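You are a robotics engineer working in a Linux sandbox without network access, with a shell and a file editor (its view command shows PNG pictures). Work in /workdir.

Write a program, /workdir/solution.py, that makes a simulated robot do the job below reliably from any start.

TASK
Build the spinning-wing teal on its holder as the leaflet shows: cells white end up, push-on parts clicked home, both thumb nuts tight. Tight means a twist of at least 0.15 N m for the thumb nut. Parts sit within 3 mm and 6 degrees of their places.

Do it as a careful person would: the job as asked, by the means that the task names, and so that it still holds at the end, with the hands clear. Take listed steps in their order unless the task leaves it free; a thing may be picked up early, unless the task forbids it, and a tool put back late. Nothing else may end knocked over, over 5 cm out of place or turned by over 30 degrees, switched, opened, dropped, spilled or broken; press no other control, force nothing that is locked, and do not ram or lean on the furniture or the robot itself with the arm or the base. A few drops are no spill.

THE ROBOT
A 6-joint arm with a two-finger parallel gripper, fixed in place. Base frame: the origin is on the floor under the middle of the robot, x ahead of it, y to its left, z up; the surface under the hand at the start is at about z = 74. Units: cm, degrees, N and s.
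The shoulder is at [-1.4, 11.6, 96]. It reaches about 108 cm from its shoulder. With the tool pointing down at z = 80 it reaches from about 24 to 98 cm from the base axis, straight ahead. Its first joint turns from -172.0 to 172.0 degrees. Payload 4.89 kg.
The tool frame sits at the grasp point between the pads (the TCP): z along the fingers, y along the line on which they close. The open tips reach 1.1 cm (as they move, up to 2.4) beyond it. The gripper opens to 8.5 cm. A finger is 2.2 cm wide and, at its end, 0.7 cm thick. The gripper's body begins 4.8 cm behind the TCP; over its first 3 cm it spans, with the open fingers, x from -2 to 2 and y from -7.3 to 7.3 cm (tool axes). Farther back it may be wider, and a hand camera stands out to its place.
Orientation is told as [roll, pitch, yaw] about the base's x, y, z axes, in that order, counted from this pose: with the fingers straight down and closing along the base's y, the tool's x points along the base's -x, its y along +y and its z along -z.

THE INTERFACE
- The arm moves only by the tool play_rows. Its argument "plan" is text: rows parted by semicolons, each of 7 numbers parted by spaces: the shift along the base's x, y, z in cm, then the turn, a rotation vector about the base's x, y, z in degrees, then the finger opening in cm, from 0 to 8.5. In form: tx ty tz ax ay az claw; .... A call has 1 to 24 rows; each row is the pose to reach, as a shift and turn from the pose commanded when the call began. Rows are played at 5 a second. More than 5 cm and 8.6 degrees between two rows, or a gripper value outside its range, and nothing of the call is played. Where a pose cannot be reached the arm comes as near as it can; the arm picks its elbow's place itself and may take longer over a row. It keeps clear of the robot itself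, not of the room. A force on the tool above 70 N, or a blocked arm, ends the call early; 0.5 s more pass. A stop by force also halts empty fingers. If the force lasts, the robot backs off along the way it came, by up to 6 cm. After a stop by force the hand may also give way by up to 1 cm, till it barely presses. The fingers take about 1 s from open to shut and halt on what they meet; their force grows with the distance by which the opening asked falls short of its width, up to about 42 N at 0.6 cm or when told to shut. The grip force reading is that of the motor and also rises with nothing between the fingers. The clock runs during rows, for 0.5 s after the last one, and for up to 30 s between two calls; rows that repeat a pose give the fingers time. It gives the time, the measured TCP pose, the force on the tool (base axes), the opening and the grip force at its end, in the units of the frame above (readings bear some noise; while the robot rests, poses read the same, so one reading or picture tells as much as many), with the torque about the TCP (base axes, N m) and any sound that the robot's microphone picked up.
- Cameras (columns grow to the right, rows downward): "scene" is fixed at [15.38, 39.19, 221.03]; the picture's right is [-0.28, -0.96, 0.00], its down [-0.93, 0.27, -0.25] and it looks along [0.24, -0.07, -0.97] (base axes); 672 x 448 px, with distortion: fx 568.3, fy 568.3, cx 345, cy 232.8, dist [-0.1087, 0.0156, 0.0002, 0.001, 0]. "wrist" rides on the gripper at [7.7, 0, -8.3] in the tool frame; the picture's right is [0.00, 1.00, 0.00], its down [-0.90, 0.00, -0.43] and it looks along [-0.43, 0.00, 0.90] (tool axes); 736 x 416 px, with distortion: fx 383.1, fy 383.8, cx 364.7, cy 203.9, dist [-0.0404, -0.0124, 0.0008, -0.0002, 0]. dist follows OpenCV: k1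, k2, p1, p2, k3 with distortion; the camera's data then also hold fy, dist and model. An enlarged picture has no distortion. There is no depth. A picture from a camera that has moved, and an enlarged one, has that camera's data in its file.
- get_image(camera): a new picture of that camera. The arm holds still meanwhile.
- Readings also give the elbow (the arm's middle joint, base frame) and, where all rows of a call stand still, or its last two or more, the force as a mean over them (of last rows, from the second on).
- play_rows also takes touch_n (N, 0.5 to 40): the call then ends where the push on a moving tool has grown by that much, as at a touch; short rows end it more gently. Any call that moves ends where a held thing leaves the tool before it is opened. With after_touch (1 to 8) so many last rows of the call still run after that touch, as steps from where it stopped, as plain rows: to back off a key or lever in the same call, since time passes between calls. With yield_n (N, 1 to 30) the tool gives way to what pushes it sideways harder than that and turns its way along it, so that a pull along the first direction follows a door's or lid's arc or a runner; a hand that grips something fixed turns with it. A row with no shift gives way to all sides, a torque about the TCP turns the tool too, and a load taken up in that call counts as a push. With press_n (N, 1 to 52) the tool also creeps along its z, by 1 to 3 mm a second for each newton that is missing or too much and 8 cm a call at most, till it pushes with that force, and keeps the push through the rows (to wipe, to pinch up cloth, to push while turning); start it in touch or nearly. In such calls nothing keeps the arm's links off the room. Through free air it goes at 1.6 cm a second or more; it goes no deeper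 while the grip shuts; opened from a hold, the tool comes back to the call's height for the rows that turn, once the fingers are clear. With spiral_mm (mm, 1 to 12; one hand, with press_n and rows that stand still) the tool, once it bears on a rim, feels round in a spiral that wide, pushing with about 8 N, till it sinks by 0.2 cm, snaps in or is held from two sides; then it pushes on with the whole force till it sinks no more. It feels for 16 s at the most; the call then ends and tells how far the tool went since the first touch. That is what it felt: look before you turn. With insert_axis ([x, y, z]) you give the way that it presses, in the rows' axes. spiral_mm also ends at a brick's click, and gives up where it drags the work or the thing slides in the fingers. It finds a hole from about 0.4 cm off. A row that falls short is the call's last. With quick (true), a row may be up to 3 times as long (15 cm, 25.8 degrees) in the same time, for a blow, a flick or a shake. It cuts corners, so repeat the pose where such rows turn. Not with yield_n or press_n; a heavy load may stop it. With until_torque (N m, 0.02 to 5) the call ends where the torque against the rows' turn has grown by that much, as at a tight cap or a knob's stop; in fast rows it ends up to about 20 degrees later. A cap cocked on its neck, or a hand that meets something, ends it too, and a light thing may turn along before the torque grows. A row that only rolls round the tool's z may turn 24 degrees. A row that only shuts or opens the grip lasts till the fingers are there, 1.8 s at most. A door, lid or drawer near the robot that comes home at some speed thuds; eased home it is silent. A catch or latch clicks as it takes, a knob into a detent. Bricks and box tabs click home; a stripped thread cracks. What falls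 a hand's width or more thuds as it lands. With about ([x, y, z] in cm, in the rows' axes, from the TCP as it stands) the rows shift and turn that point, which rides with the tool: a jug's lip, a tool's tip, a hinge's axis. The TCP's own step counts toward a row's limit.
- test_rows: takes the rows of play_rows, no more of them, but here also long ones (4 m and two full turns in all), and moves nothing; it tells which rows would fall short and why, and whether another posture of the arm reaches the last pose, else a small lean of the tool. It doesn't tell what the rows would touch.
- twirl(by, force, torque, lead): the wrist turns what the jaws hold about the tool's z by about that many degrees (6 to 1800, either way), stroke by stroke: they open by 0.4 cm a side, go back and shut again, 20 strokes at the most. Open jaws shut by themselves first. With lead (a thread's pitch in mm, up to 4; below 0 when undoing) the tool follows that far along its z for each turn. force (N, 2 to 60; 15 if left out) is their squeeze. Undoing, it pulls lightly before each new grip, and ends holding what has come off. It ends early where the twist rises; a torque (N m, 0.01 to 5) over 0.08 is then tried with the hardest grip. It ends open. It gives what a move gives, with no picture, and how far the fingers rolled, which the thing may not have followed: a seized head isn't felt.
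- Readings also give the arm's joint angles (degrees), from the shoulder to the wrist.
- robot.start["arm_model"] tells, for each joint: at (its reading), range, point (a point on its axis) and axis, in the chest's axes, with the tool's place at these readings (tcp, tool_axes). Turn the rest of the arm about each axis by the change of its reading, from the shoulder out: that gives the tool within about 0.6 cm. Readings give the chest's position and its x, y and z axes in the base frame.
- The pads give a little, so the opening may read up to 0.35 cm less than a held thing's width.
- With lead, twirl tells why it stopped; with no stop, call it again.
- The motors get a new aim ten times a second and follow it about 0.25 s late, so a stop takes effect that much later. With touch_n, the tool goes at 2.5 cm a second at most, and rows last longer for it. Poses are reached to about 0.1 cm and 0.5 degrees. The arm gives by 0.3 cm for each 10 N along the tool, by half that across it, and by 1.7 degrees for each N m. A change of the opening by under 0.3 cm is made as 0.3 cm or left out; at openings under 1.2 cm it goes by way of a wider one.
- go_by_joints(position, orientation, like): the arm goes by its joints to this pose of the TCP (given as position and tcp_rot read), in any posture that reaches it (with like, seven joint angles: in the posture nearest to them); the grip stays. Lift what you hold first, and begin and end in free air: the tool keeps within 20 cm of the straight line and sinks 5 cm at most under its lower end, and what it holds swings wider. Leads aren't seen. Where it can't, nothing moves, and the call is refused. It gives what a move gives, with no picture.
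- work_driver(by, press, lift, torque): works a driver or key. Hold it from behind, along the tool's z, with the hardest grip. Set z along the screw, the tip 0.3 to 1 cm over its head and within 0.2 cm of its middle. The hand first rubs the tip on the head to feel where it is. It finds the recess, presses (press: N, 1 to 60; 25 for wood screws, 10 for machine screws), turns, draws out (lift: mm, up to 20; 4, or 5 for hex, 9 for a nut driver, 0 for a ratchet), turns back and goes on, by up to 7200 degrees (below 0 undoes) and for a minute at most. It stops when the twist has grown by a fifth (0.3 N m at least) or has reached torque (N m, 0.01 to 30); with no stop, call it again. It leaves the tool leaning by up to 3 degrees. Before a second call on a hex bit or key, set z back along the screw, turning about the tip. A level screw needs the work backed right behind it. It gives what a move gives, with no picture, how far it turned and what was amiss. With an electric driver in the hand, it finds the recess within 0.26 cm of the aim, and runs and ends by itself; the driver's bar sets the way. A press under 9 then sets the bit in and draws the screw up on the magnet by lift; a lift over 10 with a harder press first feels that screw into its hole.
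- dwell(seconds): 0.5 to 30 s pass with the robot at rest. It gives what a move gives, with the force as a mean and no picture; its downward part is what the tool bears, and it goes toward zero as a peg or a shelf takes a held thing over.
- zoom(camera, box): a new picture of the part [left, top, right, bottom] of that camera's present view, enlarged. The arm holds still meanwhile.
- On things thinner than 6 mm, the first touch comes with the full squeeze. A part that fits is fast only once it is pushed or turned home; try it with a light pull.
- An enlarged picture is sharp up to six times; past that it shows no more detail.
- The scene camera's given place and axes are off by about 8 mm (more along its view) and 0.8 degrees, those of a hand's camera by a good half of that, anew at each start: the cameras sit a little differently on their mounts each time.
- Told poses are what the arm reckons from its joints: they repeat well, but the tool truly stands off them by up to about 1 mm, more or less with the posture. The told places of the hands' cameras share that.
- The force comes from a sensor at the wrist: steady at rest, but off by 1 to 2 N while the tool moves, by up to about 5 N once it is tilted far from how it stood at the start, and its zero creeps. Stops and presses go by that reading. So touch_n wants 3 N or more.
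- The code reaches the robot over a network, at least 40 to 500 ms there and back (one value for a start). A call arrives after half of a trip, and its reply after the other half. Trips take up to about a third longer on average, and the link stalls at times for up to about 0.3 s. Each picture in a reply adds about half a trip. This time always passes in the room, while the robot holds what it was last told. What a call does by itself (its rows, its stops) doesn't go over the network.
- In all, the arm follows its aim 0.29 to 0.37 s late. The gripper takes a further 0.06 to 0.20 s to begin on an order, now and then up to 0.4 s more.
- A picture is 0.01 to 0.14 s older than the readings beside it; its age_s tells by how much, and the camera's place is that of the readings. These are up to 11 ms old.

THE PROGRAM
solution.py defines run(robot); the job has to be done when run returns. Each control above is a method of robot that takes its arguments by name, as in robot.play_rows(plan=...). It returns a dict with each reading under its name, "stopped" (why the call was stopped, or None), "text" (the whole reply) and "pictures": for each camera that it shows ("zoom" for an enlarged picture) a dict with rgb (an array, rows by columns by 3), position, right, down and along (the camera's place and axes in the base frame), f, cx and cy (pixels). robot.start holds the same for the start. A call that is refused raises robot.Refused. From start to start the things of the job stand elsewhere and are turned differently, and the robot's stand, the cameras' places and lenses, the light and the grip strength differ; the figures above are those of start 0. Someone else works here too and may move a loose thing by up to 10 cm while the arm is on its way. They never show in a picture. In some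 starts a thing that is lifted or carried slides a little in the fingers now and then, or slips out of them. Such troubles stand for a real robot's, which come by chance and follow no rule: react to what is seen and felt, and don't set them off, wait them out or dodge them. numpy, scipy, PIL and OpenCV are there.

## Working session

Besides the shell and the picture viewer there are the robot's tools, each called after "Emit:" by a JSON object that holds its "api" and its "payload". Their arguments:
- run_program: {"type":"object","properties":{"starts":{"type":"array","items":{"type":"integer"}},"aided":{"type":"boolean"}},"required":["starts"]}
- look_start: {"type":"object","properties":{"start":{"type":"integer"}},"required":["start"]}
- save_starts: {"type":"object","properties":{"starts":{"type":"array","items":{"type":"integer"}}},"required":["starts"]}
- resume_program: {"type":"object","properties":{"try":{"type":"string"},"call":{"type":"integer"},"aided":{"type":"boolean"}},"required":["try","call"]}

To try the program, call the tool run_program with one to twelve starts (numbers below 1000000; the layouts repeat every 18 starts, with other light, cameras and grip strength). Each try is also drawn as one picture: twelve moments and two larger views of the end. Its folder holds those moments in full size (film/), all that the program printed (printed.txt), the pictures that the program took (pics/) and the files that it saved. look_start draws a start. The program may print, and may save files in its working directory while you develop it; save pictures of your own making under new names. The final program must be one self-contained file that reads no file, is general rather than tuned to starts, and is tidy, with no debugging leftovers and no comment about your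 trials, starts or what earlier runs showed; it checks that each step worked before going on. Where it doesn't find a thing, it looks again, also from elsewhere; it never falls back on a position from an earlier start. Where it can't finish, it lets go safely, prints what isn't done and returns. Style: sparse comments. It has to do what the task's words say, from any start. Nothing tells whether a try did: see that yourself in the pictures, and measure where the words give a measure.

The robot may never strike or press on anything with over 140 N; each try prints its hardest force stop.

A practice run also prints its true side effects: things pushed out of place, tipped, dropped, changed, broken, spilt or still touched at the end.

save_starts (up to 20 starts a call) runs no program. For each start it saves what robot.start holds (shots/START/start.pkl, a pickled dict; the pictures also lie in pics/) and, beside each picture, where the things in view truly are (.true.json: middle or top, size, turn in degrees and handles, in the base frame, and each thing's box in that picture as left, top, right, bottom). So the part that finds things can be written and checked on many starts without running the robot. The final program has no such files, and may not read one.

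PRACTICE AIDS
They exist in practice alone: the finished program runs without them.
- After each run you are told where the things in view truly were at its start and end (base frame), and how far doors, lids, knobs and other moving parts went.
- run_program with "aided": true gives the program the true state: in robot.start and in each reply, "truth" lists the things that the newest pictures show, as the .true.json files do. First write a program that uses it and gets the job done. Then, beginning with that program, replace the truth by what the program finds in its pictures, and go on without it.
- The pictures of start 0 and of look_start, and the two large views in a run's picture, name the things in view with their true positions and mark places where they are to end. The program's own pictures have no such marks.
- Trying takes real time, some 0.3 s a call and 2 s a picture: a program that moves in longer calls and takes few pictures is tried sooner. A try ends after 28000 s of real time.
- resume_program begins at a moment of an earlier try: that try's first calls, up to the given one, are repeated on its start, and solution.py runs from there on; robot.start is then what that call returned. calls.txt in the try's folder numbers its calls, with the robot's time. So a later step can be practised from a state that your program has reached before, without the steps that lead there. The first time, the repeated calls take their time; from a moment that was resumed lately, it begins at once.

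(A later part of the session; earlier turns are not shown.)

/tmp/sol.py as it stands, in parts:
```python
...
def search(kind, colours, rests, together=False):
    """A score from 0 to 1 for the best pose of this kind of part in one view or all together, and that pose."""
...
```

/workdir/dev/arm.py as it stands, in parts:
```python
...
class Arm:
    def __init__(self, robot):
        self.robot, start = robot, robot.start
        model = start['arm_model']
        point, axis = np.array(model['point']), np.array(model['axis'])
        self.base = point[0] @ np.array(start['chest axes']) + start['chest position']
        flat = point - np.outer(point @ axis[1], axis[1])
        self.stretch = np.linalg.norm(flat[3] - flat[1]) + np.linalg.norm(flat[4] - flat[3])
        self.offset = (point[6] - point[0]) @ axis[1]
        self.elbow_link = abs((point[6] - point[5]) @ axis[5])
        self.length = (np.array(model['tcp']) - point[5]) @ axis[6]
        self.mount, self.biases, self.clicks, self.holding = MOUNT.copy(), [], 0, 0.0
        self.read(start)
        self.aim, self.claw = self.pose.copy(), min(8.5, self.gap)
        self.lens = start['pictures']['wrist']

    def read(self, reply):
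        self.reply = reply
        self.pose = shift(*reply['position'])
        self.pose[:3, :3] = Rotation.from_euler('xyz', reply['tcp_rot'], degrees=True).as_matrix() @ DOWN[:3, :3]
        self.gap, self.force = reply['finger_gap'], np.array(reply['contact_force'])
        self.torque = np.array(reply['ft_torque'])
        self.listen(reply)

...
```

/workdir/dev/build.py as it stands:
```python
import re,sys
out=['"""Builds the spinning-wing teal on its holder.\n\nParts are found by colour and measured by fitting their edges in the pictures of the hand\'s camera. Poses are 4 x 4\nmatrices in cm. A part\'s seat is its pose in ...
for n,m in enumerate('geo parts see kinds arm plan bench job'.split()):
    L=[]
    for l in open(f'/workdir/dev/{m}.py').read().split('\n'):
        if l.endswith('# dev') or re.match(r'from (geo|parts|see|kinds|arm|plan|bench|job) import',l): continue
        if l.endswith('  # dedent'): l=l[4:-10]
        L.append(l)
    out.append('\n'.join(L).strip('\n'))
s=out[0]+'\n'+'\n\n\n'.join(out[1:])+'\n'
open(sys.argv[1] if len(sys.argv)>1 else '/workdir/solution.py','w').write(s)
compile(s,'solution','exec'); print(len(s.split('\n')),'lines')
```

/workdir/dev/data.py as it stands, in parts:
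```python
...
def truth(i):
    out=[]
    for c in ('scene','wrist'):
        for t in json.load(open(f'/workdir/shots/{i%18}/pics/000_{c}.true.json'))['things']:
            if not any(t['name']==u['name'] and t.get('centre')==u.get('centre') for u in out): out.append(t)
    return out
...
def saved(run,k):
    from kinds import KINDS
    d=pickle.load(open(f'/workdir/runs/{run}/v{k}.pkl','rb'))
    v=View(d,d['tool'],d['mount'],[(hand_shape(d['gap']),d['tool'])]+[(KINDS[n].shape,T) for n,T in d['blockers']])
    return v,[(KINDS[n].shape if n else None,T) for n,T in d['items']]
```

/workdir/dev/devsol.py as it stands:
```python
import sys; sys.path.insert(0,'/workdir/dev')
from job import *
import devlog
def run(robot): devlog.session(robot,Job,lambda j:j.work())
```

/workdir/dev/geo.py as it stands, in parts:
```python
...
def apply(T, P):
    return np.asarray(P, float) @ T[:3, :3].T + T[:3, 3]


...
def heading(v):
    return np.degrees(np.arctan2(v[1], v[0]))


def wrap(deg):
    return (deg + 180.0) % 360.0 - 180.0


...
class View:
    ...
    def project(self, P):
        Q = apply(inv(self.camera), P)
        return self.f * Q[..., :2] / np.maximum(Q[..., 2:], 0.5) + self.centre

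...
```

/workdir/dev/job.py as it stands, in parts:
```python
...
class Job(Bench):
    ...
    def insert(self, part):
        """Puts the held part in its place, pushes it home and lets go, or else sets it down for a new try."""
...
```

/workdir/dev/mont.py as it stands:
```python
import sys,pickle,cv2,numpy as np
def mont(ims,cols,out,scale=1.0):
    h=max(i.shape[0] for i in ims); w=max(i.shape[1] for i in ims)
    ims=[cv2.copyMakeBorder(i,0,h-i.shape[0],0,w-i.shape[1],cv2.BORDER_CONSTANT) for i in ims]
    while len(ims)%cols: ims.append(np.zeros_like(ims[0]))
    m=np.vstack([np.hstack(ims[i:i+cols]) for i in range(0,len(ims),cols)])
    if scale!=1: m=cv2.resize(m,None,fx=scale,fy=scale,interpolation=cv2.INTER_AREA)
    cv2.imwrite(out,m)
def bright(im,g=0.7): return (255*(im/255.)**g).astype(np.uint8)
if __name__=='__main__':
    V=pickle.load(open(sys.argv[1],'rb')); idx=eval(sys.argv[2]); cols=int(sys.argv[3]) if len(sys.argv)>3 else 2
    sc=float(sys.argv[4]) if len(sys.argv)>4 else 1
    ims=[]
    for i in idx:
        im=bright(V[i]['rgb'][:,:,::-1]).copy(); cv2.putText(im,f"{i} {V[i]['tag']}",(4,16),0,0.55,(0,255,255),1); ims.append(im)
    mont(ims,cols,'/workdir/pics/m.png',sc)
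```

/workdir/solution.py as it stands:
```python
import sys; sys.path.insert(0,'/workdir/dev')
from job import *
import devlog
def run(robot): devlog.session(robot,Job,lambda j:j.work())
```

```bash
cd /workdir; cat > dev/n.sh <<'E'
d=/workdir/runs/$1; grep -v ' spot \| CP \| spun ' $d/notes.txt | sed 's/stopped in row.*//' | cut -c1-${2:-150}
E
sh dev/n.sh 028_start3; sh dev/n.sh 028_start2 | tail -12
```

```text
21 calib [0.88 0.90] <0.09 0.13 -0.16|0.1 0.7 0.3> <66.73 29.01 73.97|-0.2 -0.2 -180.0>
29 clear head
31 locate head 0.82 <0.14 -0.19 -0.15|-0.3 -1.9 0.8> #1
34 pick head 0.00 <0.10 0.05 -0.13|-0.1 -0.1 -0.1> [0.50 -1.80 -1.20]
39 held head 0.89 <0.01 -0.08 0.05|0.8 -0.5 0.5> free 0.90 <0.00 -0.08 0.06|1.0 -0.5 0.7> #2
41 down head <0.01 0.05 -0.05|-0.1 -0.2 -0.0> [0.60 -1.40 -1.50]
48 inspect head 0.84 <65.14 17.84 73.97|-0.1 0.4 -118.2> #3
48 inspect head 0.84 <65.14 17.84 73.97|-0.1 0.4 -118.2> #4
50 locate belly shell 0.87 <-0.01 -0.01 -0.08|-0.0 -0.1 0.1> #5
53 pick belly shell 0.02 <-0.05 -0.01 -0.02|0.1 0.0 -0.0> [0.20 -0.40 0.00]
56 held belly shell 0.66 <-0.04 -0.01 0.02|-0.1 -0.2 0.0> free 0.67 <-0.04 -0.01 0.02|-0.1 -0.2 0.0> #6
58 touch <-0.05 -0.05 0.12|0.1 0.3 0.1> [-0.10 -0.50 -1.70] None
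59 push 24 <-0.00 0.01 -0.03|-0.0 0.2 0.1> [-3.90 -1.90 -0.30] snap
63 placed belly shell 0.87 <0.01 -0.02 -0.04|-0.1 0.1 0.1> #7
66 locate wing motor 0.84 <-0.07 -0.07 -0.07|-0.0 0.0 0.1> #8
69 pick wing motor 0.01 <-0.10 -0.03 -0.00|0.0 -0.1 0.1> [0.30 -0.50 0.50]
73 held wing motor 0.80 <0.04 0.00 0.02|-0.1 0.0 -0.0> free 0.80 <0.03 0.01 0.03|-0.1 -0.0 -0.1> #9
73 mark 0.81 <0.01 -0.01 -0.03|-0.0 0.0 0.1> #10
75 touch <-0.05 0.01 0.12|-0.1 0.1 0.0> [-0.50 -0.30 0.70] None
76 push 24 <-0.00 0.02 0.00|-0.0 -0.1 0.0> [-3.20 -1.10 1.60] snap
80 placed wing motor 0.80 <-0.02 -0.00 0.02|-0.2 0.0 0.1> #11
82 locate receiver 0.79 <0.06 -0.02 0.01|0.1 -0.1 -0.0> #12
85 pick receiver 0.01 <0.04 -0.08 -0.09|0.1 0.2 0.0> [0.10 -1.30 -1.00]
89 held receiver 0.80 <0.01 -0.00 -0.02|-0.1 -0.9 0.1> free 0.80 <0.03 0.00 -0.07|-0.1 -2.3 -0.0> #13
91 down receiver <0.02 0.05 -0.11|0.1 -0.2 -0.3> [0.20 -0.30 0.70]
97 inspect receiver 0.76 <56.04 18.77 73.98|-0.0 -0.0 -165.1> #14
97 inspect receiver 0.76 <56.04 18.77 73.98|-0.0 -0.0 -165.1> #15
99 locate receiver 0.64 <0.02 -0.01 0.00|-0.1 -0.1 -0.1> #16
102 pick receiver 0.01 <-0.02 0.00 -0.07|0.2 0.5 -0.4> [0.30 -0.20 0.00]
105 held receiver 0.68 <-0.05 0.00 -0.01|0.0 1.0 0.0> free 0.67 <-0.03 0.00 -0.05|0.1 0.9 0.0> #17
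105 mark 0.93 <0.01 -0.02 -0.02|-0.0 0.0 0.1> #18
107 touch <0.02 -0.02 1.22|-0.1 -0.3 -0.4> [0.00 -0.90 0.30] None
108 spiral <0.10 0.06 0.06|-0.1 0.6 0.1> [0.10 -0.10 0.90] None 
109 push 24 <-0.04 0.07 0.01|-0.1 0.7 0.1> [-2.50 -1.70 22.70] None
111 push 32 <-0.16 0.04 -0.01|-0.2 0.8 0.1> [-7.20 -2.40 30.20] None
115 placed receiver 0.83 <0.01 0.04 -0.07|-0.1 -0.9 0.0> #19
119 press <0.05 0.00 0.05|0.1 -0.4 0.0> [-7.00 -2.30 29.90] None
122 locate front cell 0.84 <0.13 -0.04 -0.05|-0.1 0.0 -0.0> #20
125 pick front cell 0.01 <-0.00 0.04 0.04|-0.3 0.2 0.0> [0.10 0.30 1.40]
128 held front cell 0.29 <-0.08 -0.02 -0.01|-0.0 -1.1 0.0> free 0.87 <0.53 0.01 0.32|-0.3 32.5 0.4> #21
130 down front cell <0.33 -0.05 2.07|1.1 1.3 -0.1> [1.60 0.90 8.30]
136 inspect front cell 0.72 <47.20 29.80 73.97|-0.0 0.0 177.1> #22
136 inspect front cell 0.72 <47.20 29.80 73.97|-0.0 0.0 177.1> #23
138 locate front cell 0.87 <0.01 -0.01 0.02|0.1 0.0 0.0> #24
143 locate front cell 0.85 <0.00 0.00 0.01|0.0 0.0 0.0> #25
146 pick front cell -0.02 <0.04 0.00 0.03|-0.1 -0.3 0.2> [0.00 -0.30 0.00]
149 held front cell 0.84 <0.01 0.01 0.01|-0.2 -0.7 -0.0> free 0.83 <-0.02 0.01 0.06|-0.2 -0.6 -0.0> #26
149 mark 0.03 <0.02 0.01 -0.00|0.0 -0.0 0.0> #27
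151 touch <0.03 -0.03 -0.33|-0.0 -0.0 -0.0> [0.00 0.00 0.40] None
154 placed front cell 0.06 <-0.03 -0.01 0.03|0.0 -0.1 -0.0> #28
160 inspect front cell 0.37 <60.58 22.92 74.81|119.2 15.8 -119.2> #29
160 inspect front cell 0.37 <60.58 22.92 74.81|119.2 15.8 -119.2> #30
166 inspect front cell 0.35 <56.37 22.06 74.03|0.0 0.0 -172.7> #31
166 inspect front cell 0.35 <56.37 22.06 74.03|0.0 0.0 -172.7> #32
190 inspect front cell 0.78 <54.33 64.86 73.91|0.1 -0.1 3.8> #33
190 inspect front cell 0.78 <54.33 64.86 73.91|0.1 -0.1 3.8> #34
192 locate front cell 0.86 <-0.01 -0.01 0.02|-0.0 0.1 -0.0> #35
195 pick front cell -0.05 <-0.01 0.01 0.05|0.0 0.3 0.2> [0.50 -0.30 0.20]
198 held front cell 0.83 <0.01 0.00 0.01|0.4 -1.3 0.0> free 0.83 <-0.01 -0.00 0.03|0.5 -1.2 -0.0> #36
198 mark 0.04 <0.04 0.02 -0.00|-0.0 -0.0 -0.0> #37
200 touch <-0.08 -0.13 0.19|-0.3 -0.2 -0.2> [0.10 -0.20 1.60] None
203 placed front cell 0.10 <0.06 -0.01 -0.10|0.0 0.1 0.0> #38
239 inspect front cell 0.36 <56.38 21.95 74.01|0.0 0.0 -175.7> #39
239 inspect front cell 0.36 <56.38 21.95 74.01|0.0 0.0 -175.7> #40
239 TROUBLE the front cell was not found
486 placed head 0.80 <-0.00 -0.00 0.08|-0.0 0.1 0.1> #73
488 locate right wing 0.92 <0.10 0.00 -0.04|-0.1 0.0 0.0> #74
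491 pick right wing 0.00 <0.05 -0.05 -0.00|-0.3 -0.1 0.1> [0.70 0.60 0.10]
495 held right wing 0.87 <0.02 0.00 -0.01|0.3 0.0 0.0> free 0.87 <0.02 0.00 -0.01|0.4 0.1 0.1> #75
495 mark 0.88 <-0.00 -0.05 0.00|-0.0 0.0 0.0> #76
497 touch <-0.73 0.01 -0.00|-0.0 -0.0 -0.1> [-0.10 0.20 -1.20] None
498 spiral <0.14 0.02 0.13|-0.2 1.1 -0.1> [0.40 2.40 -1.40] snap, pop 
499 push 8 <0.14 0.00 0.12|-0.1 1.1 -0.1> [0.60 2.40 -1.00] None
501 push 11 <0.14 -0.02 0.12|-0.1 1.1 -0.1> [0.80 2.50 -0.60] None
503 push 15 <0.15 -0.02 0.11|-0.1 1.4 -0.0> [0.50 2.00 -0.30] None
507 placed right wing 0.92 <0.08 -0.06 0.03|0.1 -0.6 0.2> #77
507 TROUBLE the right wing is not home
```

View /workdir/runs/028_start3/film.png

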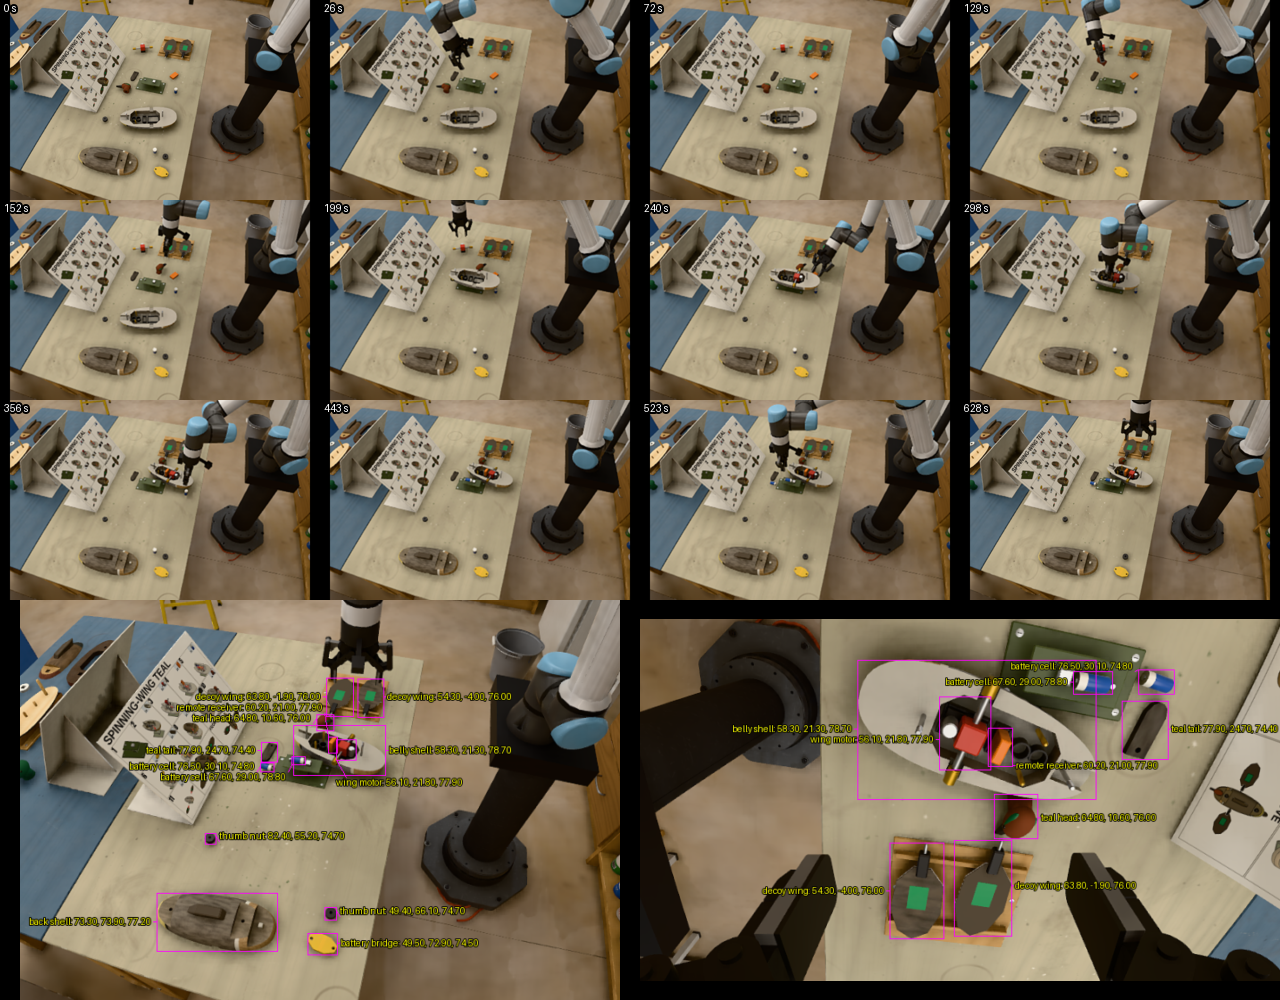

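```bash
cd /workdir; sh() { sed 's/stopped=stopped in row \([0-9]*\): \(.\{25\}\).*time_s/STOP\1 \2 t/; s/insert_axis=[^]]*\]//; s/play_rows plan=//; s/ft_torqu/T/; s/contact_/F/; s/grip_for=[0-9.]*//; s/position/p/;s/tcp_rot/r/' | cut -c1-260; }; grep -E '^(10[5-9]|11[0-9]|12[0-9]|13[0-2]) ' runs/028_start3/log.txt | sh; grep -E '^(49[6-9]|50[0-9]) ' runs/028_start2/log.txt | sh; grep -h 'heard=' runs/028_start[14]/log.txt | grep -o 'heard=[a-z, ]*' | sort | uniq -c; ls -l --time-style=full-iso runs/028_start*/cp*.pkl | awk '{print substr($7,1,8), $9}' | sed 's/runs.028_//' | awk 'NR%6==0' | tr '\n' ' '
```

```text
105 zoom camera=wrist box=[169, 136, 544, 348] -> 
106 4 rows last -0.09 -0.03 -1.14 0.11 -1.12 -0.48 2 -> time_s=288.0 p=[66.52, 29.06, 86.14] r=[0.0, -0.5, -0.4] F=[0.2, 0.0, 0.0] T=[-0.01, 0.06, 0.02] finger_g=2.81 
107 9 rows last 0.03 0 -2 0.1 0.42 -0.52 2 touch_n=5 -> STOP4 the force on the tool cha t=289.7 p=[66.49, 29.06, 85.69] r=[0.0, -0.6, -0.3] F=[0.0, -0.9, 0.3] T=[0.11, 0.06, 0.05] finger_g=2.81  stopped =the force on the tool changed by as much as was asked; t
108 3 rows last 0 0 0 -0 -0 -0 2 press_n=15 spiral_mm=4  -> STOP3 it sank and bears again,  t=295.2 p=[66.33, 28.98, 84.53] r=[0.0, -1.5, 0.2] F=[0.1, -0.1, 0.9] mean for=[-0.07, 0.35, 7.16] T=[0.04, 0.06, 0.03] finger_g=2.81  the tool=[-0.16, -0.09, -1.16] st
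109 11 rows last -0 -0 -1.12 0 -0 0 2 touch_n=24 -> time_s=298.3 p=[66.46, 28.97, 84.48] r=[0.0, -1.6, 0.2] F=[-2.5, -1.7, 22.7] T=[0.0, 0.32, 0.04] finger_g=2.81 
110 4 rows last 0.13 -0.01 1.07 0 -0.1 0 2 -> time_s=300.1 p=[66.48, 28.97, 84.48] r=[0.0, -1.5, 0.2] F=[0.1, -0.4, 0.8] T=[0.08, 0.09, 0.03] finger_g=2.81 
111 13 rows last 0.02 -0 -1.39 -0 0.1 -0 2 touch_n=32 -> time_s=303.6 p=[66.57, 28.99, 84.46] r=[0.1, -1.7, 0.2] F=[-7.2, -2.4, 30.2] T=[0.0, 0.31, 0.0] finger_g=2.81 
112 5 rows last 0.09 0.02 1.37 0.1 -0.2 0 2 -> time_s=305.4 p=[66.58, 28.99, 84.46] r=[0.1, -1.6, 0.1] F=[-2.8, -1.2, 1.0] T=[0.01, 0.18, 0.02] finger_g=2.81 
113 3 rows last 0 0 0 -0 -0 0 4 -> time_s=307.3 p=[66.66, 29.0, 84.47] r=[0.1, -1.6, 0.1] F=[0.2, -0.1, 0.1] mean for=[-0.5, -0.49, 0.22] T=[0.01, 0.06, 0.03] finger_g=4.0 
114 7 rows last -0.15 -0.01 5 -0 -0 0 4 -> time_s=309.6 p=[66.53, 28.97, 89.43] r=[0.1, -1.6, 0.1] F=[0.2, -0.3, -0.3] T=[0.04, 0.05, 0.0] finger_g=4.0 
115 zoom camera=wrist box=[246, 138, 473, 267] -> 
116 3 rows last 0.04 0.1 0.6 -0.24 1.68 0 4 -> time_s=311.6 p=[66.5, 29.07, 90.01] r=[-0.3, -0.1, 0.1] F=[-0.2, -0.1, -0.3] mean for=[-0.15, -0.06, -0.28] T=[0.02, -0.03, 0.0] finger_g=4.0 
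117 3 rows last 0 0 0 0 0 -0 0 -> time_s=313.8 p=[66.5, 29.07, 90.02] r=[-0.3, -0.2, 0.1] F=[-0.1, -0.2, -0.3] mean for=[-0.08, -0.03, -0.28] T=[0.02, 0.0, 0.0] finger_g=0.0 
118 18 rows last -0.07 0 -4.01 -0.16 -0.28 -0.01 0 touch_n=5 -> STOP18 the force on the tool cha t=318.3 p=[66.48, 29.06, 86.3] r=[-0.3, -0.1, 0.1] F=[-0.2, 0.1, 0.8] T=[0.03, 0.01, 0.02] finger_g=0.0  stopped =the force on the tool changed by as much as was a
119 14 rows last 0 0 -1.46 0 0 -0 0 touch_n=34 -> time_s=322.0 p=[66.52, 29.06, 86.28] r=[-0.2, -0.3, 0.1] F=[-7.0, -2.3, 29.9] T=[0.02, 0.29, 0.02] finger_g=0.0 
120 7 rows last 0.09 0.01 5.49 0.16 0.18 0.01 0 -> time_s=324.3 p=[66.53, 29.07, 90.34] r=[-0.3, -0.2, 0.1] F=[0.3, -0.1, 0.2] T=[0.0, 0.09, 0.01] finger_g=0.0 
121 13 rows last -20.15 1.08 -6.93 -0.37 -35.8 -2.17 2.62 -> time_s=331.9 p=[46.41, 30.15, 83.41] r=[0.4, -35.8, -2.3] F=[0.7, 0.2, 1.1] mean for=[0.85, 0.23, 0.95] T=[0.02, 0.22, 0.04] finger_g=2.6 
122 zoom camera=wrist box=[246, 133, 469, 259] -> 
123 3 rows last 2.22 -0.05 -3.29 0.05 -0.05 -0 2.62 -> time_s=334.1 p=[48.65, 30.12, 80.08] r=[0.4, -35.8, -2.3] F=[0.8, 0.3, 1.3] T=[-0.02, 0.27, 0.05] finger_g=2.6 
124 10 rows last 2.35 -0.09 -3.23 0 -0 0 2.62 touch_n=6 -> time_s=337.0 p=[50.98, 30.04, 76.84] r=[0.4, -35.8, -2.3] F=[0.1, 0.2, 1.0] T=[-0.02, 0.15, 0.03] finger_g=2.6 
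125 3 rows last 0 0 0 0 0 0 0.82 -> time_s=338.9 p=[50.97, 30.04, 76.85] r=[0.4, -35.8, -2.3] F=[0.1, 0.3, 1.4] mean for=[0.12, 0.25, 1.26] T=[-0.02, 0.16, 0.02] finger_g=1.63 
126 3 rows last 0 0 2 0 0 0 0.82 -> time_s=340.4 p=[50.93, 30.04, 78.74] r=[0.4, -35.6, -2.3] F=[-0.9, 0.5, -3.2] T=[-0.01, 0.27, 0.02] finger_g=1.63 
127 10 rows last -2.51 -0.42 0.02 -0.07 0.04 17.24 0.82 -> time_s=343.3 p=[48.48, 29.67, 79.19] r=[0.0, -36.0, 15.3] F=[1.0, 1.8, 7.5] mean for=[0.96, 1.42, 8.07] T=[0.01, 0.08, 0.08] finger_g=1.63  heard=pop
128 zoom camera=wrist box=[201, 206, 514, 383] -> 
129 6 rows last -0.47 -0.13 -1.85 7.91 -31.5 0.17 0.82 -> time_s=346.1 p=[47.52, 29.44, 78.28] r=[-3.8, -69.3, 18.4] F=[-8.1, 2.1, 37.3] T=[-0.55, 0.14, 0.04] finger_g=1.6 
130 13 rows last 0 0 -1.4 -0 0 -0 0.82 touch_n=4 -> STOP3 the force on the tool cha t=347.5 p=[47.57, 29.45, 78.48] r=[-4.7, -69.7, 19.3] F=[1.6, 0.9, 8.3] T=[-0.08, 0.19, 0.1] finger_g=1.6  stopped =the force on the tool changed by as much as was asked; the c
131 3 rows last 0 0 0 -0 -0 0 2.62 -> time_s=350.1 p=[47.38, 29.41, 78.79] r=[-6.2, -70.7, 20.8] F=[-0.3, 0.9, 9.0] mean for=[0.29, 0.94, 8.02] T=[0.0, 0.04, 0.15] finger_g=2.64 
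132 6 rows last -4.55 -1.16 1.73 -0 -0 0 2.62 -> time_s=351.6 p=[45.54, 29.0, 79.16] r=[-4.7, -69.5, 18.9] F=[3.7, -0.6, 3.7] T=[0.04, 0.05, 0.17] finger_g=2.64  out of r=row 3 (row 3: joint 4 at its end (1 is at the shoulder); short by 0.7 cm and 0.0 degrees)
496 3 rows last -0.01 -0.99 0.04 0.33 -0.41 0.11 0.8 -> time_s=1031.7 p=[58.2, 38.67, 84.0] r=[0.3, -0.1, -90.0] F=[0.1, 1.1, -0.8] T=[-0.18, 0.02, -0.02] finger_g=1.6 
497 11 rows last -0.02 -2.3 0.05 -0.03 0.01 -0.11 0.8 touch_n=5 -> STOP8 the force on the tool cha t=1033.8 p=[58.23, 37.39, 83.95] r=[0.3, -0.1, -90.0] F=[-0.1, 0.2, -1.2] T=[-0.05, -0.03, -0.01] finger_g=1.6  stopped =the force on the tool changed by as much
498 3 rows last 0 0 0 -0 -0 0 0.8 press_n=8 spiral_mm=4  -> STOP3 it sank and bears again,  t=1044.2 p=[58.25, 36.48, 84.11] r=[0.1, 1.0, -90.0] F=[0.4, 2.4, -1.4] mean for=[-0.27, 7.98, 0.42] T=[-0.13, 0.04, -0.05] finger_g=1.6  the tool=[0.05, -0.19, 0.14] h
499 5 rows last 0 -0.42 0 0 0 0 0.8 touch_n=8 -> STOP5 the force on the tool cha t=1045.7 p=[58.23, 36.48, 84.1] r=[0.2, 1.0, -90.0] F=[0.6, 2.4, -1.0] T=[-0.15, 0.07, -0.01] finger_g=1.6  stopped =the force on the tool changed by as much as was asked; the com
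500 1 rows last 0 0 0 0 -0 -0 0.8 -> time_s=1046.6 p=[58.22, 36.48, 84.1] r=[0.1, 1.0, -90.0] F=[0.5, 1.9, -0.8] mean for=[0.55, 1.87, -0.78] T=[-0.17, 0.04, -0.04] finger_g=1.6 
501 6 rows last -0.01 -0.54 0 -0 0.1 0 0.8 touch_n=11 -> STOP5 the force on the tool cha t=1048.3 p=[58.21, 36.48, 84.1] r=[0.2, 1.0, -90.0] F=[0.8, 2.5, -0.6] T=[-0.17, 0.03, -0.01] finger_g=1.6  stopped =the force on the tool changed by as much as was asked;
502 1 rows last 0 0 0 0 -0 -0 0.8 -> time_s=1049.2 p=[58.21, 36.48, 84.1] r=[0.2, 1.0, -90.0] F=[0.7, 1.8, -0.8] mean for=[0.84, 1.91, -0.69] T=[-0.13, 0.03, -0.01] finger_g=1.6 
503 7 rows last 0 -0.7 0 0 -0 -0 0.8 touch_n=15 -> STOP7 the force on the tool cha t=1051.2 p=[58.21, 36.46, 84.1] r=[0.2, 1.3, -89.9] F=[0.5, 2.0, -0.3] T=[-0.09, 0.05, -0.03] finger_g=1.6  stopped =the force on the tool changed by as much as was asked; the c
504 1 rows last 0 0 0 -0 0 -0 0.8 -> time_s=1052.1 p=[58.21, 36.47, 84.1] r=[0.2, 1.3, -89.9] F=[0.3, 1.6, -1.0] mean for=[0.46, 1.88, -0.77] T=[-0.08, 0.03, -0.03] finger_g=1.6 
505 3 rows last 0 0 0 -0 0 -0 2.6 -> time_s=1053.6 p=[58.21, 36.47, 84.11] r=[0.2, 1.3, -89.9] F=[0.0, 0.5, -0.5] mean for=[0.31, 0.82, -0.43] T=[-0.07, 0.0, -0.04] finger_g=2.58 
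506 7 rows last -0.02 -0.11 5 -0 0 -0 2.6 -> time_s=1055.7 p=[58.19, 36.32, 89.16] r=[0.2, 1.3, -89.9] F=[0.6, 1.1, -0.7] T=[-0.13, 0.06, -0.02] finger_g=2.58 
507 zoom camera=wrist box=[82, 0, 624, 306] -> 
508 9 rows last 0 0 14.84 -0 0 -0 2.6 -> time_s=1058.3 p=[58.14, 36.35, 103.95] r=[0.2, 1.3, -89.9] F=[0.8, 1.2, -0.4] T=[-0.18, 0.1, -0.04] finger_g=2.58 
      3 heard=snap
     11 heard=snap stopped 
20:05:02 start1/cp149.pkl 19:58:38 start1/cp21.pkl 20:24:19 start1/cp400.pkl 20:29:33 start1/cp469.pkl 20:04:55 start2/cp135.pkl 20:07:38 start2/cp183.pkl 19:59:45 start2/cp38.pkl 20:30:28 start2/cp492.pkl 20:05:27 start3/cp120.pkl 20:01:06 start3/cp48.pkl 20:04:38 start4/cp123.pkl 20:07:49 start4/cp180.pkl 20:10:10 start4/cp220.pkl 20:00:04 start4/cp45.pkl 20:00:50 start4/cp57.pkl 
```

```bash
cd /workdir; cat > dev/l.sh <<'E'
grep -E "^($2) " /workdir/runs/$1/log.txt | sed 's/stopped=stopped in row \([0-9]*\): \(.\{12\}\).*time_s/STOP\1 \2 t/; s/ stopped =.*//; s/insert_axis=[^]]*\]//; s/play_rows plan=//; s/ft_torqu/T/; s/contact_/F/; s/grip_for=[0-9.]*//; s/position/p/;s/tcp_rot/r/; s/time_s/t/; s/finger_g/g/; s/, / /g; s/ rows last/:/' | cut -c1-230
E
sh dev/l.sh 026_start0 '20[4-9]|21[0-9]|22[0-3]' | grep -v zoom; for s in 1 2 4; do echo start $s; sh dev/n.sh 028_start$s | grep -A7 -E 'held (right|left) wing' | grep -E 'touch|spiral|push|placed|mark'; sh dev/n.sh 028_start$s | grep -B4 'placed receiver' | grep -E 'touch|spiral|push'; done
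cat > /tmp/r.py <<'E'
import sys; sys.path.insert(0,'/workdir/dev')
from data import *; import re
ims=[]
for run,s in (('028_start1',1),('028_start2',2),('028_start3',3),('028_start4',4)):
    ks=[int(l.split('#')[1]) for l in open(f'/workdir/runs/{run}/notes.txt') if re.search('(locate|held|inspect|placed) receiver',l)]
    v,it=saved(run,ks[0]); T=it[0][1]; yaw=[t['yaw'] for t in truth(s) if 'receiver' in t['name']][0]
    print(run,'top heading - truth yaw',round(wrap(heading(T[:3,2])-yaw)),'x up',T[2,0].round(1),ks)
    row=[]
    for k in ks[:5]:
        v,it=saved(run,k); c=v.project(apply(it[0][1],it[0][0].middle)).astype(int); x0=int(np.clip(c[0]-150,0,736-300)); y0=int(np.clip(c[1]-140,0,416-280)); row.append(v.rgb[y0:y0+280,x0:x0+300,::-1])
    ims.append(np.hstack(row))
cv2.imwrite('/workdir/pics/m.png',np.vstack(ims))
E
python3 /tmp/r.py
```

```text
204 4: -0.11 -1.03 0.18 -0.5 0.03 0.14 0.8 -> t=489.2 p=[58.14 28.6 83.96] r=[0.0 -0.6 -90.0] F=[-1.3 0.3 -1.3] T=[-0.09 -0.18 -0.01] g=1.6 
205 8: -0.02 -1.66 0.04 0 0.07 -0.14 0.8 touch_n=4 -> STOP5 the force on t=491.0 p=[58.13 28.05 84.01] r=[0.0 -0.5 -90.0] F=[-1.2 1.1 -0.9] T=[-0.02 -0.19 0.0] g=1.6 
206 3: 0 0 0 0 0 -0 0.8 press_n=5 spiral_mm=4  -> STOP3 it sank and  t=496.5 p=[58.18 26.54 83.79] r=[0.0 -0.2 -90.0] F=[-0.8 1.8 -0.8] mean for=[-0.75 2.9 -0.52] T=[-0.09 -0.17 0.0] g=1.6  the tool=[0.05 -1.49 -0.21] heard=snap
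207 3: 0 -0.1 0 -0 -0 0 0.8 -> t=498.0 p=[58.17 26.54 83.79] r=[0.0 -0.2 -90.0] F=[-0.3 4.2 -0.6] mean for=[0.01 3.98 -0.72] T=[-0.15 -0.2 -0.02] g=1.6 
208 3: 0 -0.1 0 -0 -0 0 0.8 -> t=499.5 p=[58.18 26.54 83.79] r=[0.0 -0.1 -90.0] F=[-1.4 7.7 -0.6] mean for=[-0.68 7.35 -0.78] T=[-0.13 -0.15 -0.03] g=1.6 
209 3: 0 -0.1 0 -0 -0 0 0.8 -> t=501.0 p=[58.18 26.54 83.8] r=[0.0 -0.1 -90.0] F=[-0.7 10.2 -1.0] mean for=[-0.67 10.42 -0.86] T=[-0.1 -0.18 -0.03] g=1.6 
210 3: 0 -0.1 0 -0 -0 0 0.8 -> t=502.5 p=[58.17 26.53 83.8] r=[0.1 0.0 -90.0] F=[0.4 13.6 -1.3] mean for=[0.46 13.33 -1.14] T=[-0.15 -0.18 -0.04] g=1.6 
211 3: 0 -0.1 0 -0 -0 0 0.8 -> t=504.0 p=[58.17 26.52 83.8] r=[0.1 0.1 -90.0] F=[1.6 16.1 -1.4] mean for=[1.59 16.0 -1.56] T=[-0.08 -0.2 -0.03] g=1.6 
212 3: 0 -0.1 0 -0 -0 0 0.8 -> t=505.5 p=[58.17 26.51 83.8] r=[0.1 0.3 -90.0] F=[0.0 19.5 -1.6] mean for=[0.11 19.12 -1.41] T=[-0.02 -0.21 -0.05] g=1.6 
213 3: 0 -0.1 0 -0 -0 0 0.8 -> t=507.0 p=[58.17 26.5 83.8] r=[0.1 0.5 -89.9] F=[0.7 21.8 -1.7] mean for=[0.94 21.87 -1.84] T=[0.1 -0.23 -0.05] g=1.6 
214 3: 0 -0.1 0 -0 -0 0 0.8 -> t=508.4 p=[58.17 26.49 83.8] r=[0.2 0.7 -89.9] F=[1.8 24.6 -2.4] mean for=[1.84 24.28 -2.27] T=[0.2 -0.24 -0.05] g=1.6 
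215 3: 0 -0.1 0 -0 -0 0 0.8 -> t=509.9 p=[58.17 26.49 83.81] r=[0.2 0.8 -89.9] F=[2.0 25.0 -2.7] mean for=[2.06 24.8 -2.42] T=[0.15 -0.22 -0.05] g=1.6 
216 3: 0 -0.1 0 -0 -0 0 0.8 -> t=511.4 p=[58.17 26.46 83.82] r=[0.1 1.0 -89.9] F=[0.3 27.8 -2.3] mean for=[0.34 27.82 -2.34] T=[0.32 -0.21 -0.06] g=1.6 
217 2: -0.01 0.92 0.03 1.2 -0.1 0.1 0.8 -> t=512.8 p=[58.17 26.39 83.81] r=[0.1 1.0 -89.9] F=[-0.5 0.8 -0.2] T=[-0.07 -0.08 -0.01] g=1.6  heard=pop
218 3: -0 0.1 -0 -0 -0 0 0.8 -> t=514.3 p=[58.19 26.47 83.83] r=[0.1 0.9 -89.9] F=[-0.9 -0.3 -0.6] mean for=[-0.86 -0.29 -0.57] T=[-0.11 -0.1 -0.02] g=1.6 
219 3: -0 0.1 -0 -0 -0 0 0.8 -> t=515.8 p=[58.18 26.51 83.82] r=[0.2 0.8 -89.9] F=[0.4 -2.6 -1.0] mean for=[0.26 -2.3 -0.88] T=[-0.2 -0.21 0.03] g=1.6 
220 3: -0 0.1 -0 -0 -0 0 0.8 -> t=517.2 p=[58.17 26.52 83.78] r=[0.2 0.6 -90.0] F=[0.1 -5.7 -1.1] mean for=[0.09 -5.74 -0.77] T=[-0.32 -0.2 0.0] g=1.6 
221 3: 0 -0.3 0 -0 -0 0 0.8 -> t=518.8 p=[58.15 26.43 83.85] r=[0.1 1.1 -89.9] F=[-1.0 0.3 -1.6] mean for=[-0.88 0.13 -1.34] T=[-0.01 -0.14 -0.01] g=1.6 
222 3: 0 0 0 -0 -0 0 2.6 -> t=520.6 p=[58.16 26.43 83.84] r=[0.1 1.0 -89.9] F=[-1.0 0.1 -0.5] mean for=[-0.92 0.17 -0.53] T=[-0.03 -0.15 -0.01] g=2.59  heard=snap
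223 7: -0.01 -0.09 5 -0 -0 0 2.6 -> t=522.9 p=[58.14 26.34 88.89] r=[0.1 1.0 -89.9] F=[-1.0 0.6 -1.0] T=[-0.12 -0.15 -0.02] g=2.59 
start 1
457 mark 0.92 <0.00 -0.04 0.00|-0.0 0.0 0.0> #69
459 touch <0.05 -0.01 -0.06|0.0 0.2 0.1> [-0.30 -0.50 -2.00] snap
462 placed right wing 0.93 <0.08 -0.03 -0.04|-0.2 -0.0 0.2> #70
471 mark 0.93 <0.04 0.07 -0.00|0.0 0.0 -0.0> #73
473 touch <0.05 -0.04 -0.04|0.1 -0.2 0.2> [1.00 -0.90 0.10] snap
476 placed left wing 0.95 <0.09 -0.01 -0.03|0.2 -0.2 0.2> #74
96 touch <-0.02 0.03 0.18|0.0 0.0 -0.0> [0.00 0.80 1.60] None
97 push 24 <0.03 -0.00 0.06|-0.1 0.0 -0.0> [-2.50 0.10 2.10] snap
start 2
495 mark 0.88 <-0.00 -0.05 0.00|-0.0 0.0 0.0> #76
497 touch <-0.73 0.01 -0.00|-0.0 -0.0 -0.1> [-0.10 0.20 -1.20] None
498 spiral <0.14 0.02 0.13|-0.2 1.1 -0.1> [0.40 2.40 -1.40] snap, pop 
499 push 8 <0.14 0.00 0.12|-0.1 1.1 -0.1> [0.60 2.40 -1.00] None
501 push 11 <0.14 -0.02 0.12|-0.1 1.1 -0.1> [0.80 2.50 -0.60] None
503 push 15 <0.15 -0.02 0.11|-0.1 1.4 -0.0> [0.50 2.00 -0.30] None
507 placed right wing 0.92 <0.08 -0.06 0.03|0.1 -0.6 0.2> #77
80 touch <-0.01 -0.03 1.13|-0.1 -0.1 -0.3> [0.00 0.20 0.40] None
81 spiral <0.05 -0.01 0.02|-1.3 0.2 1.4> [0.40 1.40 0.40] None 
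82 push 24 <0.02 -0.02 0.00|-0.9 0.1 1.3> [-0.40 1.50 0.70] None
84 push 32 <-0.08 -0.03 -0.03|-0.5 -0.2 1.1> [-2.20 -0.90 3.00] None
start 4
466 mark 0.88 <0.02 -0.03 0.00|-0.0 0.0 0.0> #65
468 touch <0.04 -0.00 -0.03|0.0 0.0 0.1> [-0.10 2.60 -0.50] snap
471 placed right wing 0.94 <0.06 0.00 -0.04|-0.1 -0.1 0.1> #66
480 mark 0.93 <0.01 0.09 0.00|0.0 0.0 -0.0> #69
482 touch <0.04 -0.00 -0.05|0.0 -0.3 -0.1> [0.40 1.20 -2.00] snap
485 placed left wing 0.95 <0.07 0.01 -0.01|0.2 -0.2 0.1> #70
118 touch <-0.03 0.07 0.46|-0.3 -0.3 -0.0> [0.50 0.20 -1.00] None
119 push 24 <0.05 -0.00 0.05|-0.1 0.1 0.1> [-1.30 0.50 2.00] snap
028_start1 top heading - truth yaw 180 x up -1.0 [8, 9, 10, 11, 12, 13, 14, 15, 16, 17, 19]
028_start2 top heading - truth yaw 0 x up -1.0 [8, 9, 10, 11, 12, 13, 15]
028_start3 top heading - truth yaw 0 x up -1.0 [12, 13, 14, 15, 16, 17, 19]
028_start4 top heading - truth yaw 180 x up -1.0 [12, 13, 14, 15, 16, 17, 18, 19, 20, 21, 23]
```

View /workdir/pics/m.png

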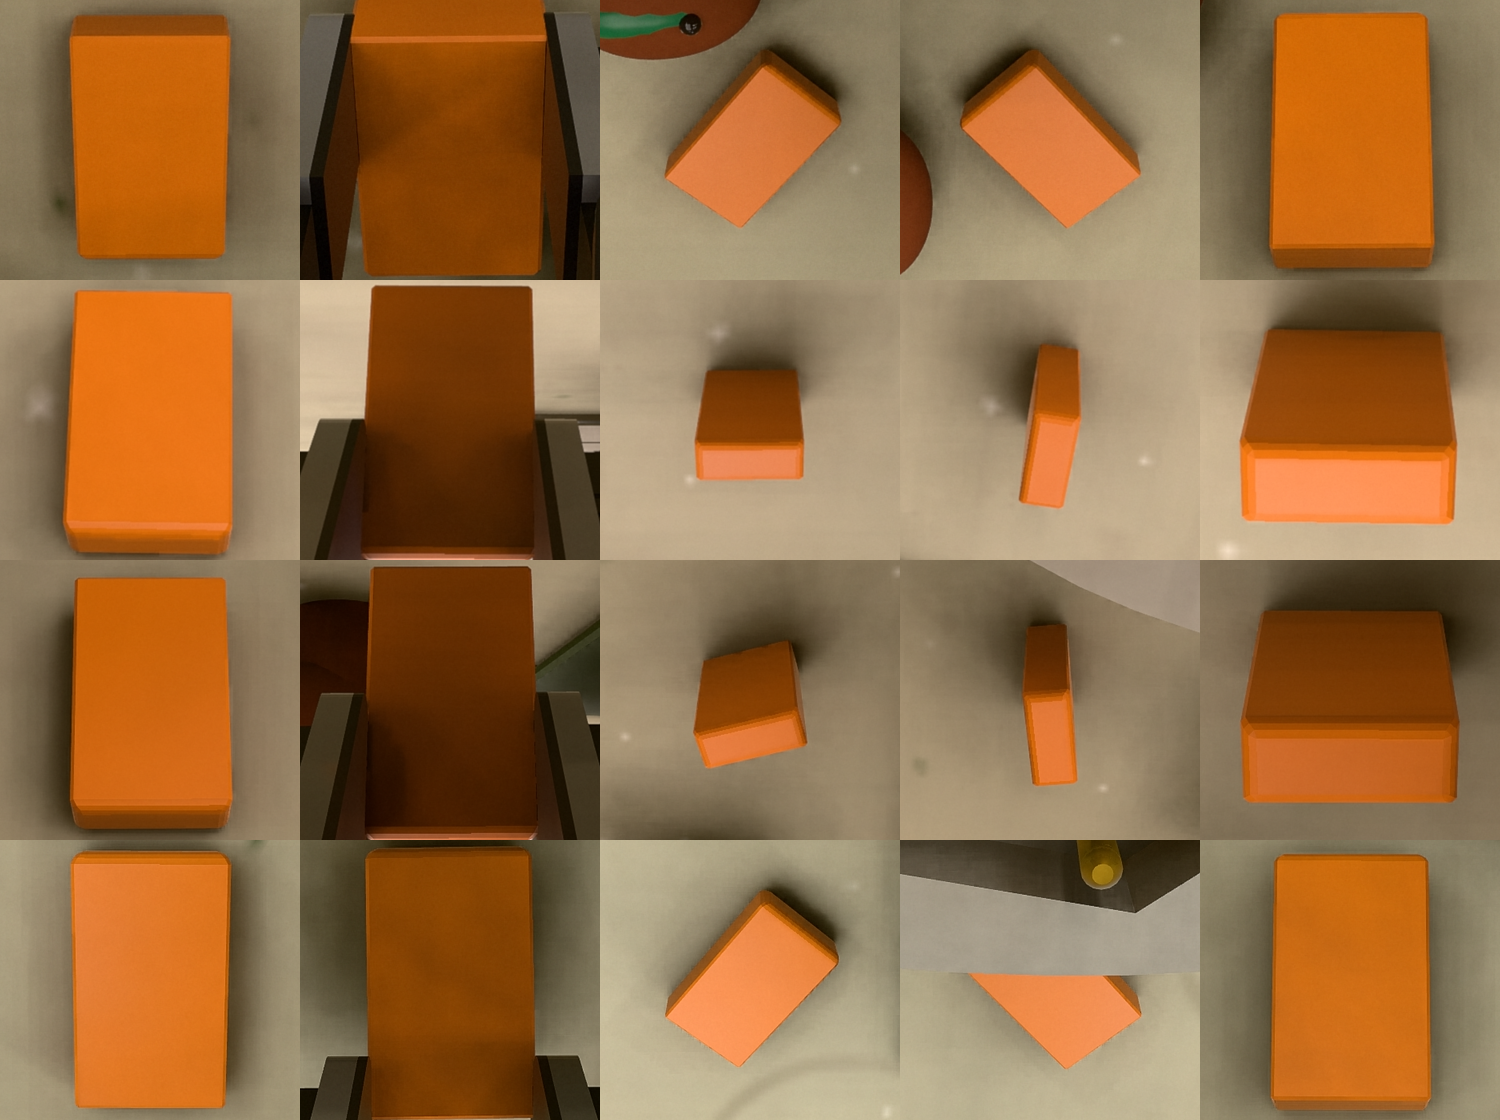

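```bash
cd /workdir; cat > /tmp/r.py <<'E'
import sys; sys.path.insert(0,'/workdir/dev')
from data import *; import re
ims=[]
for run,k in (('028_start1',8),('028_start2',8),('028_start3',12),('028_start4',12),('028_start3',16),('028_start1',16),('028_start3',17),('028_start1',17)):
    v,it=saved(run,k); c=v.project(apply(it[0][1],it[0][0].middle)).astype(int); x0=int(np.clip(c[0]-110,0,736-220)); y0=int(np.clip(c[1]-140,0,416-280)); ims.append(cv2.resize(v.rgb[y0:y0+280,x0:x0+220,::-1],None,fx=1.7,fy=1.7,interpolation=cv2.INTER_CUBIC))
cv2.imwrite('/workdir/pics/m.png',np.vstack([np.hstack(ims[:4]),np.hstack(ims[4:])]))
E
python3 /tmp/r.py
```

```text
(no output)
```

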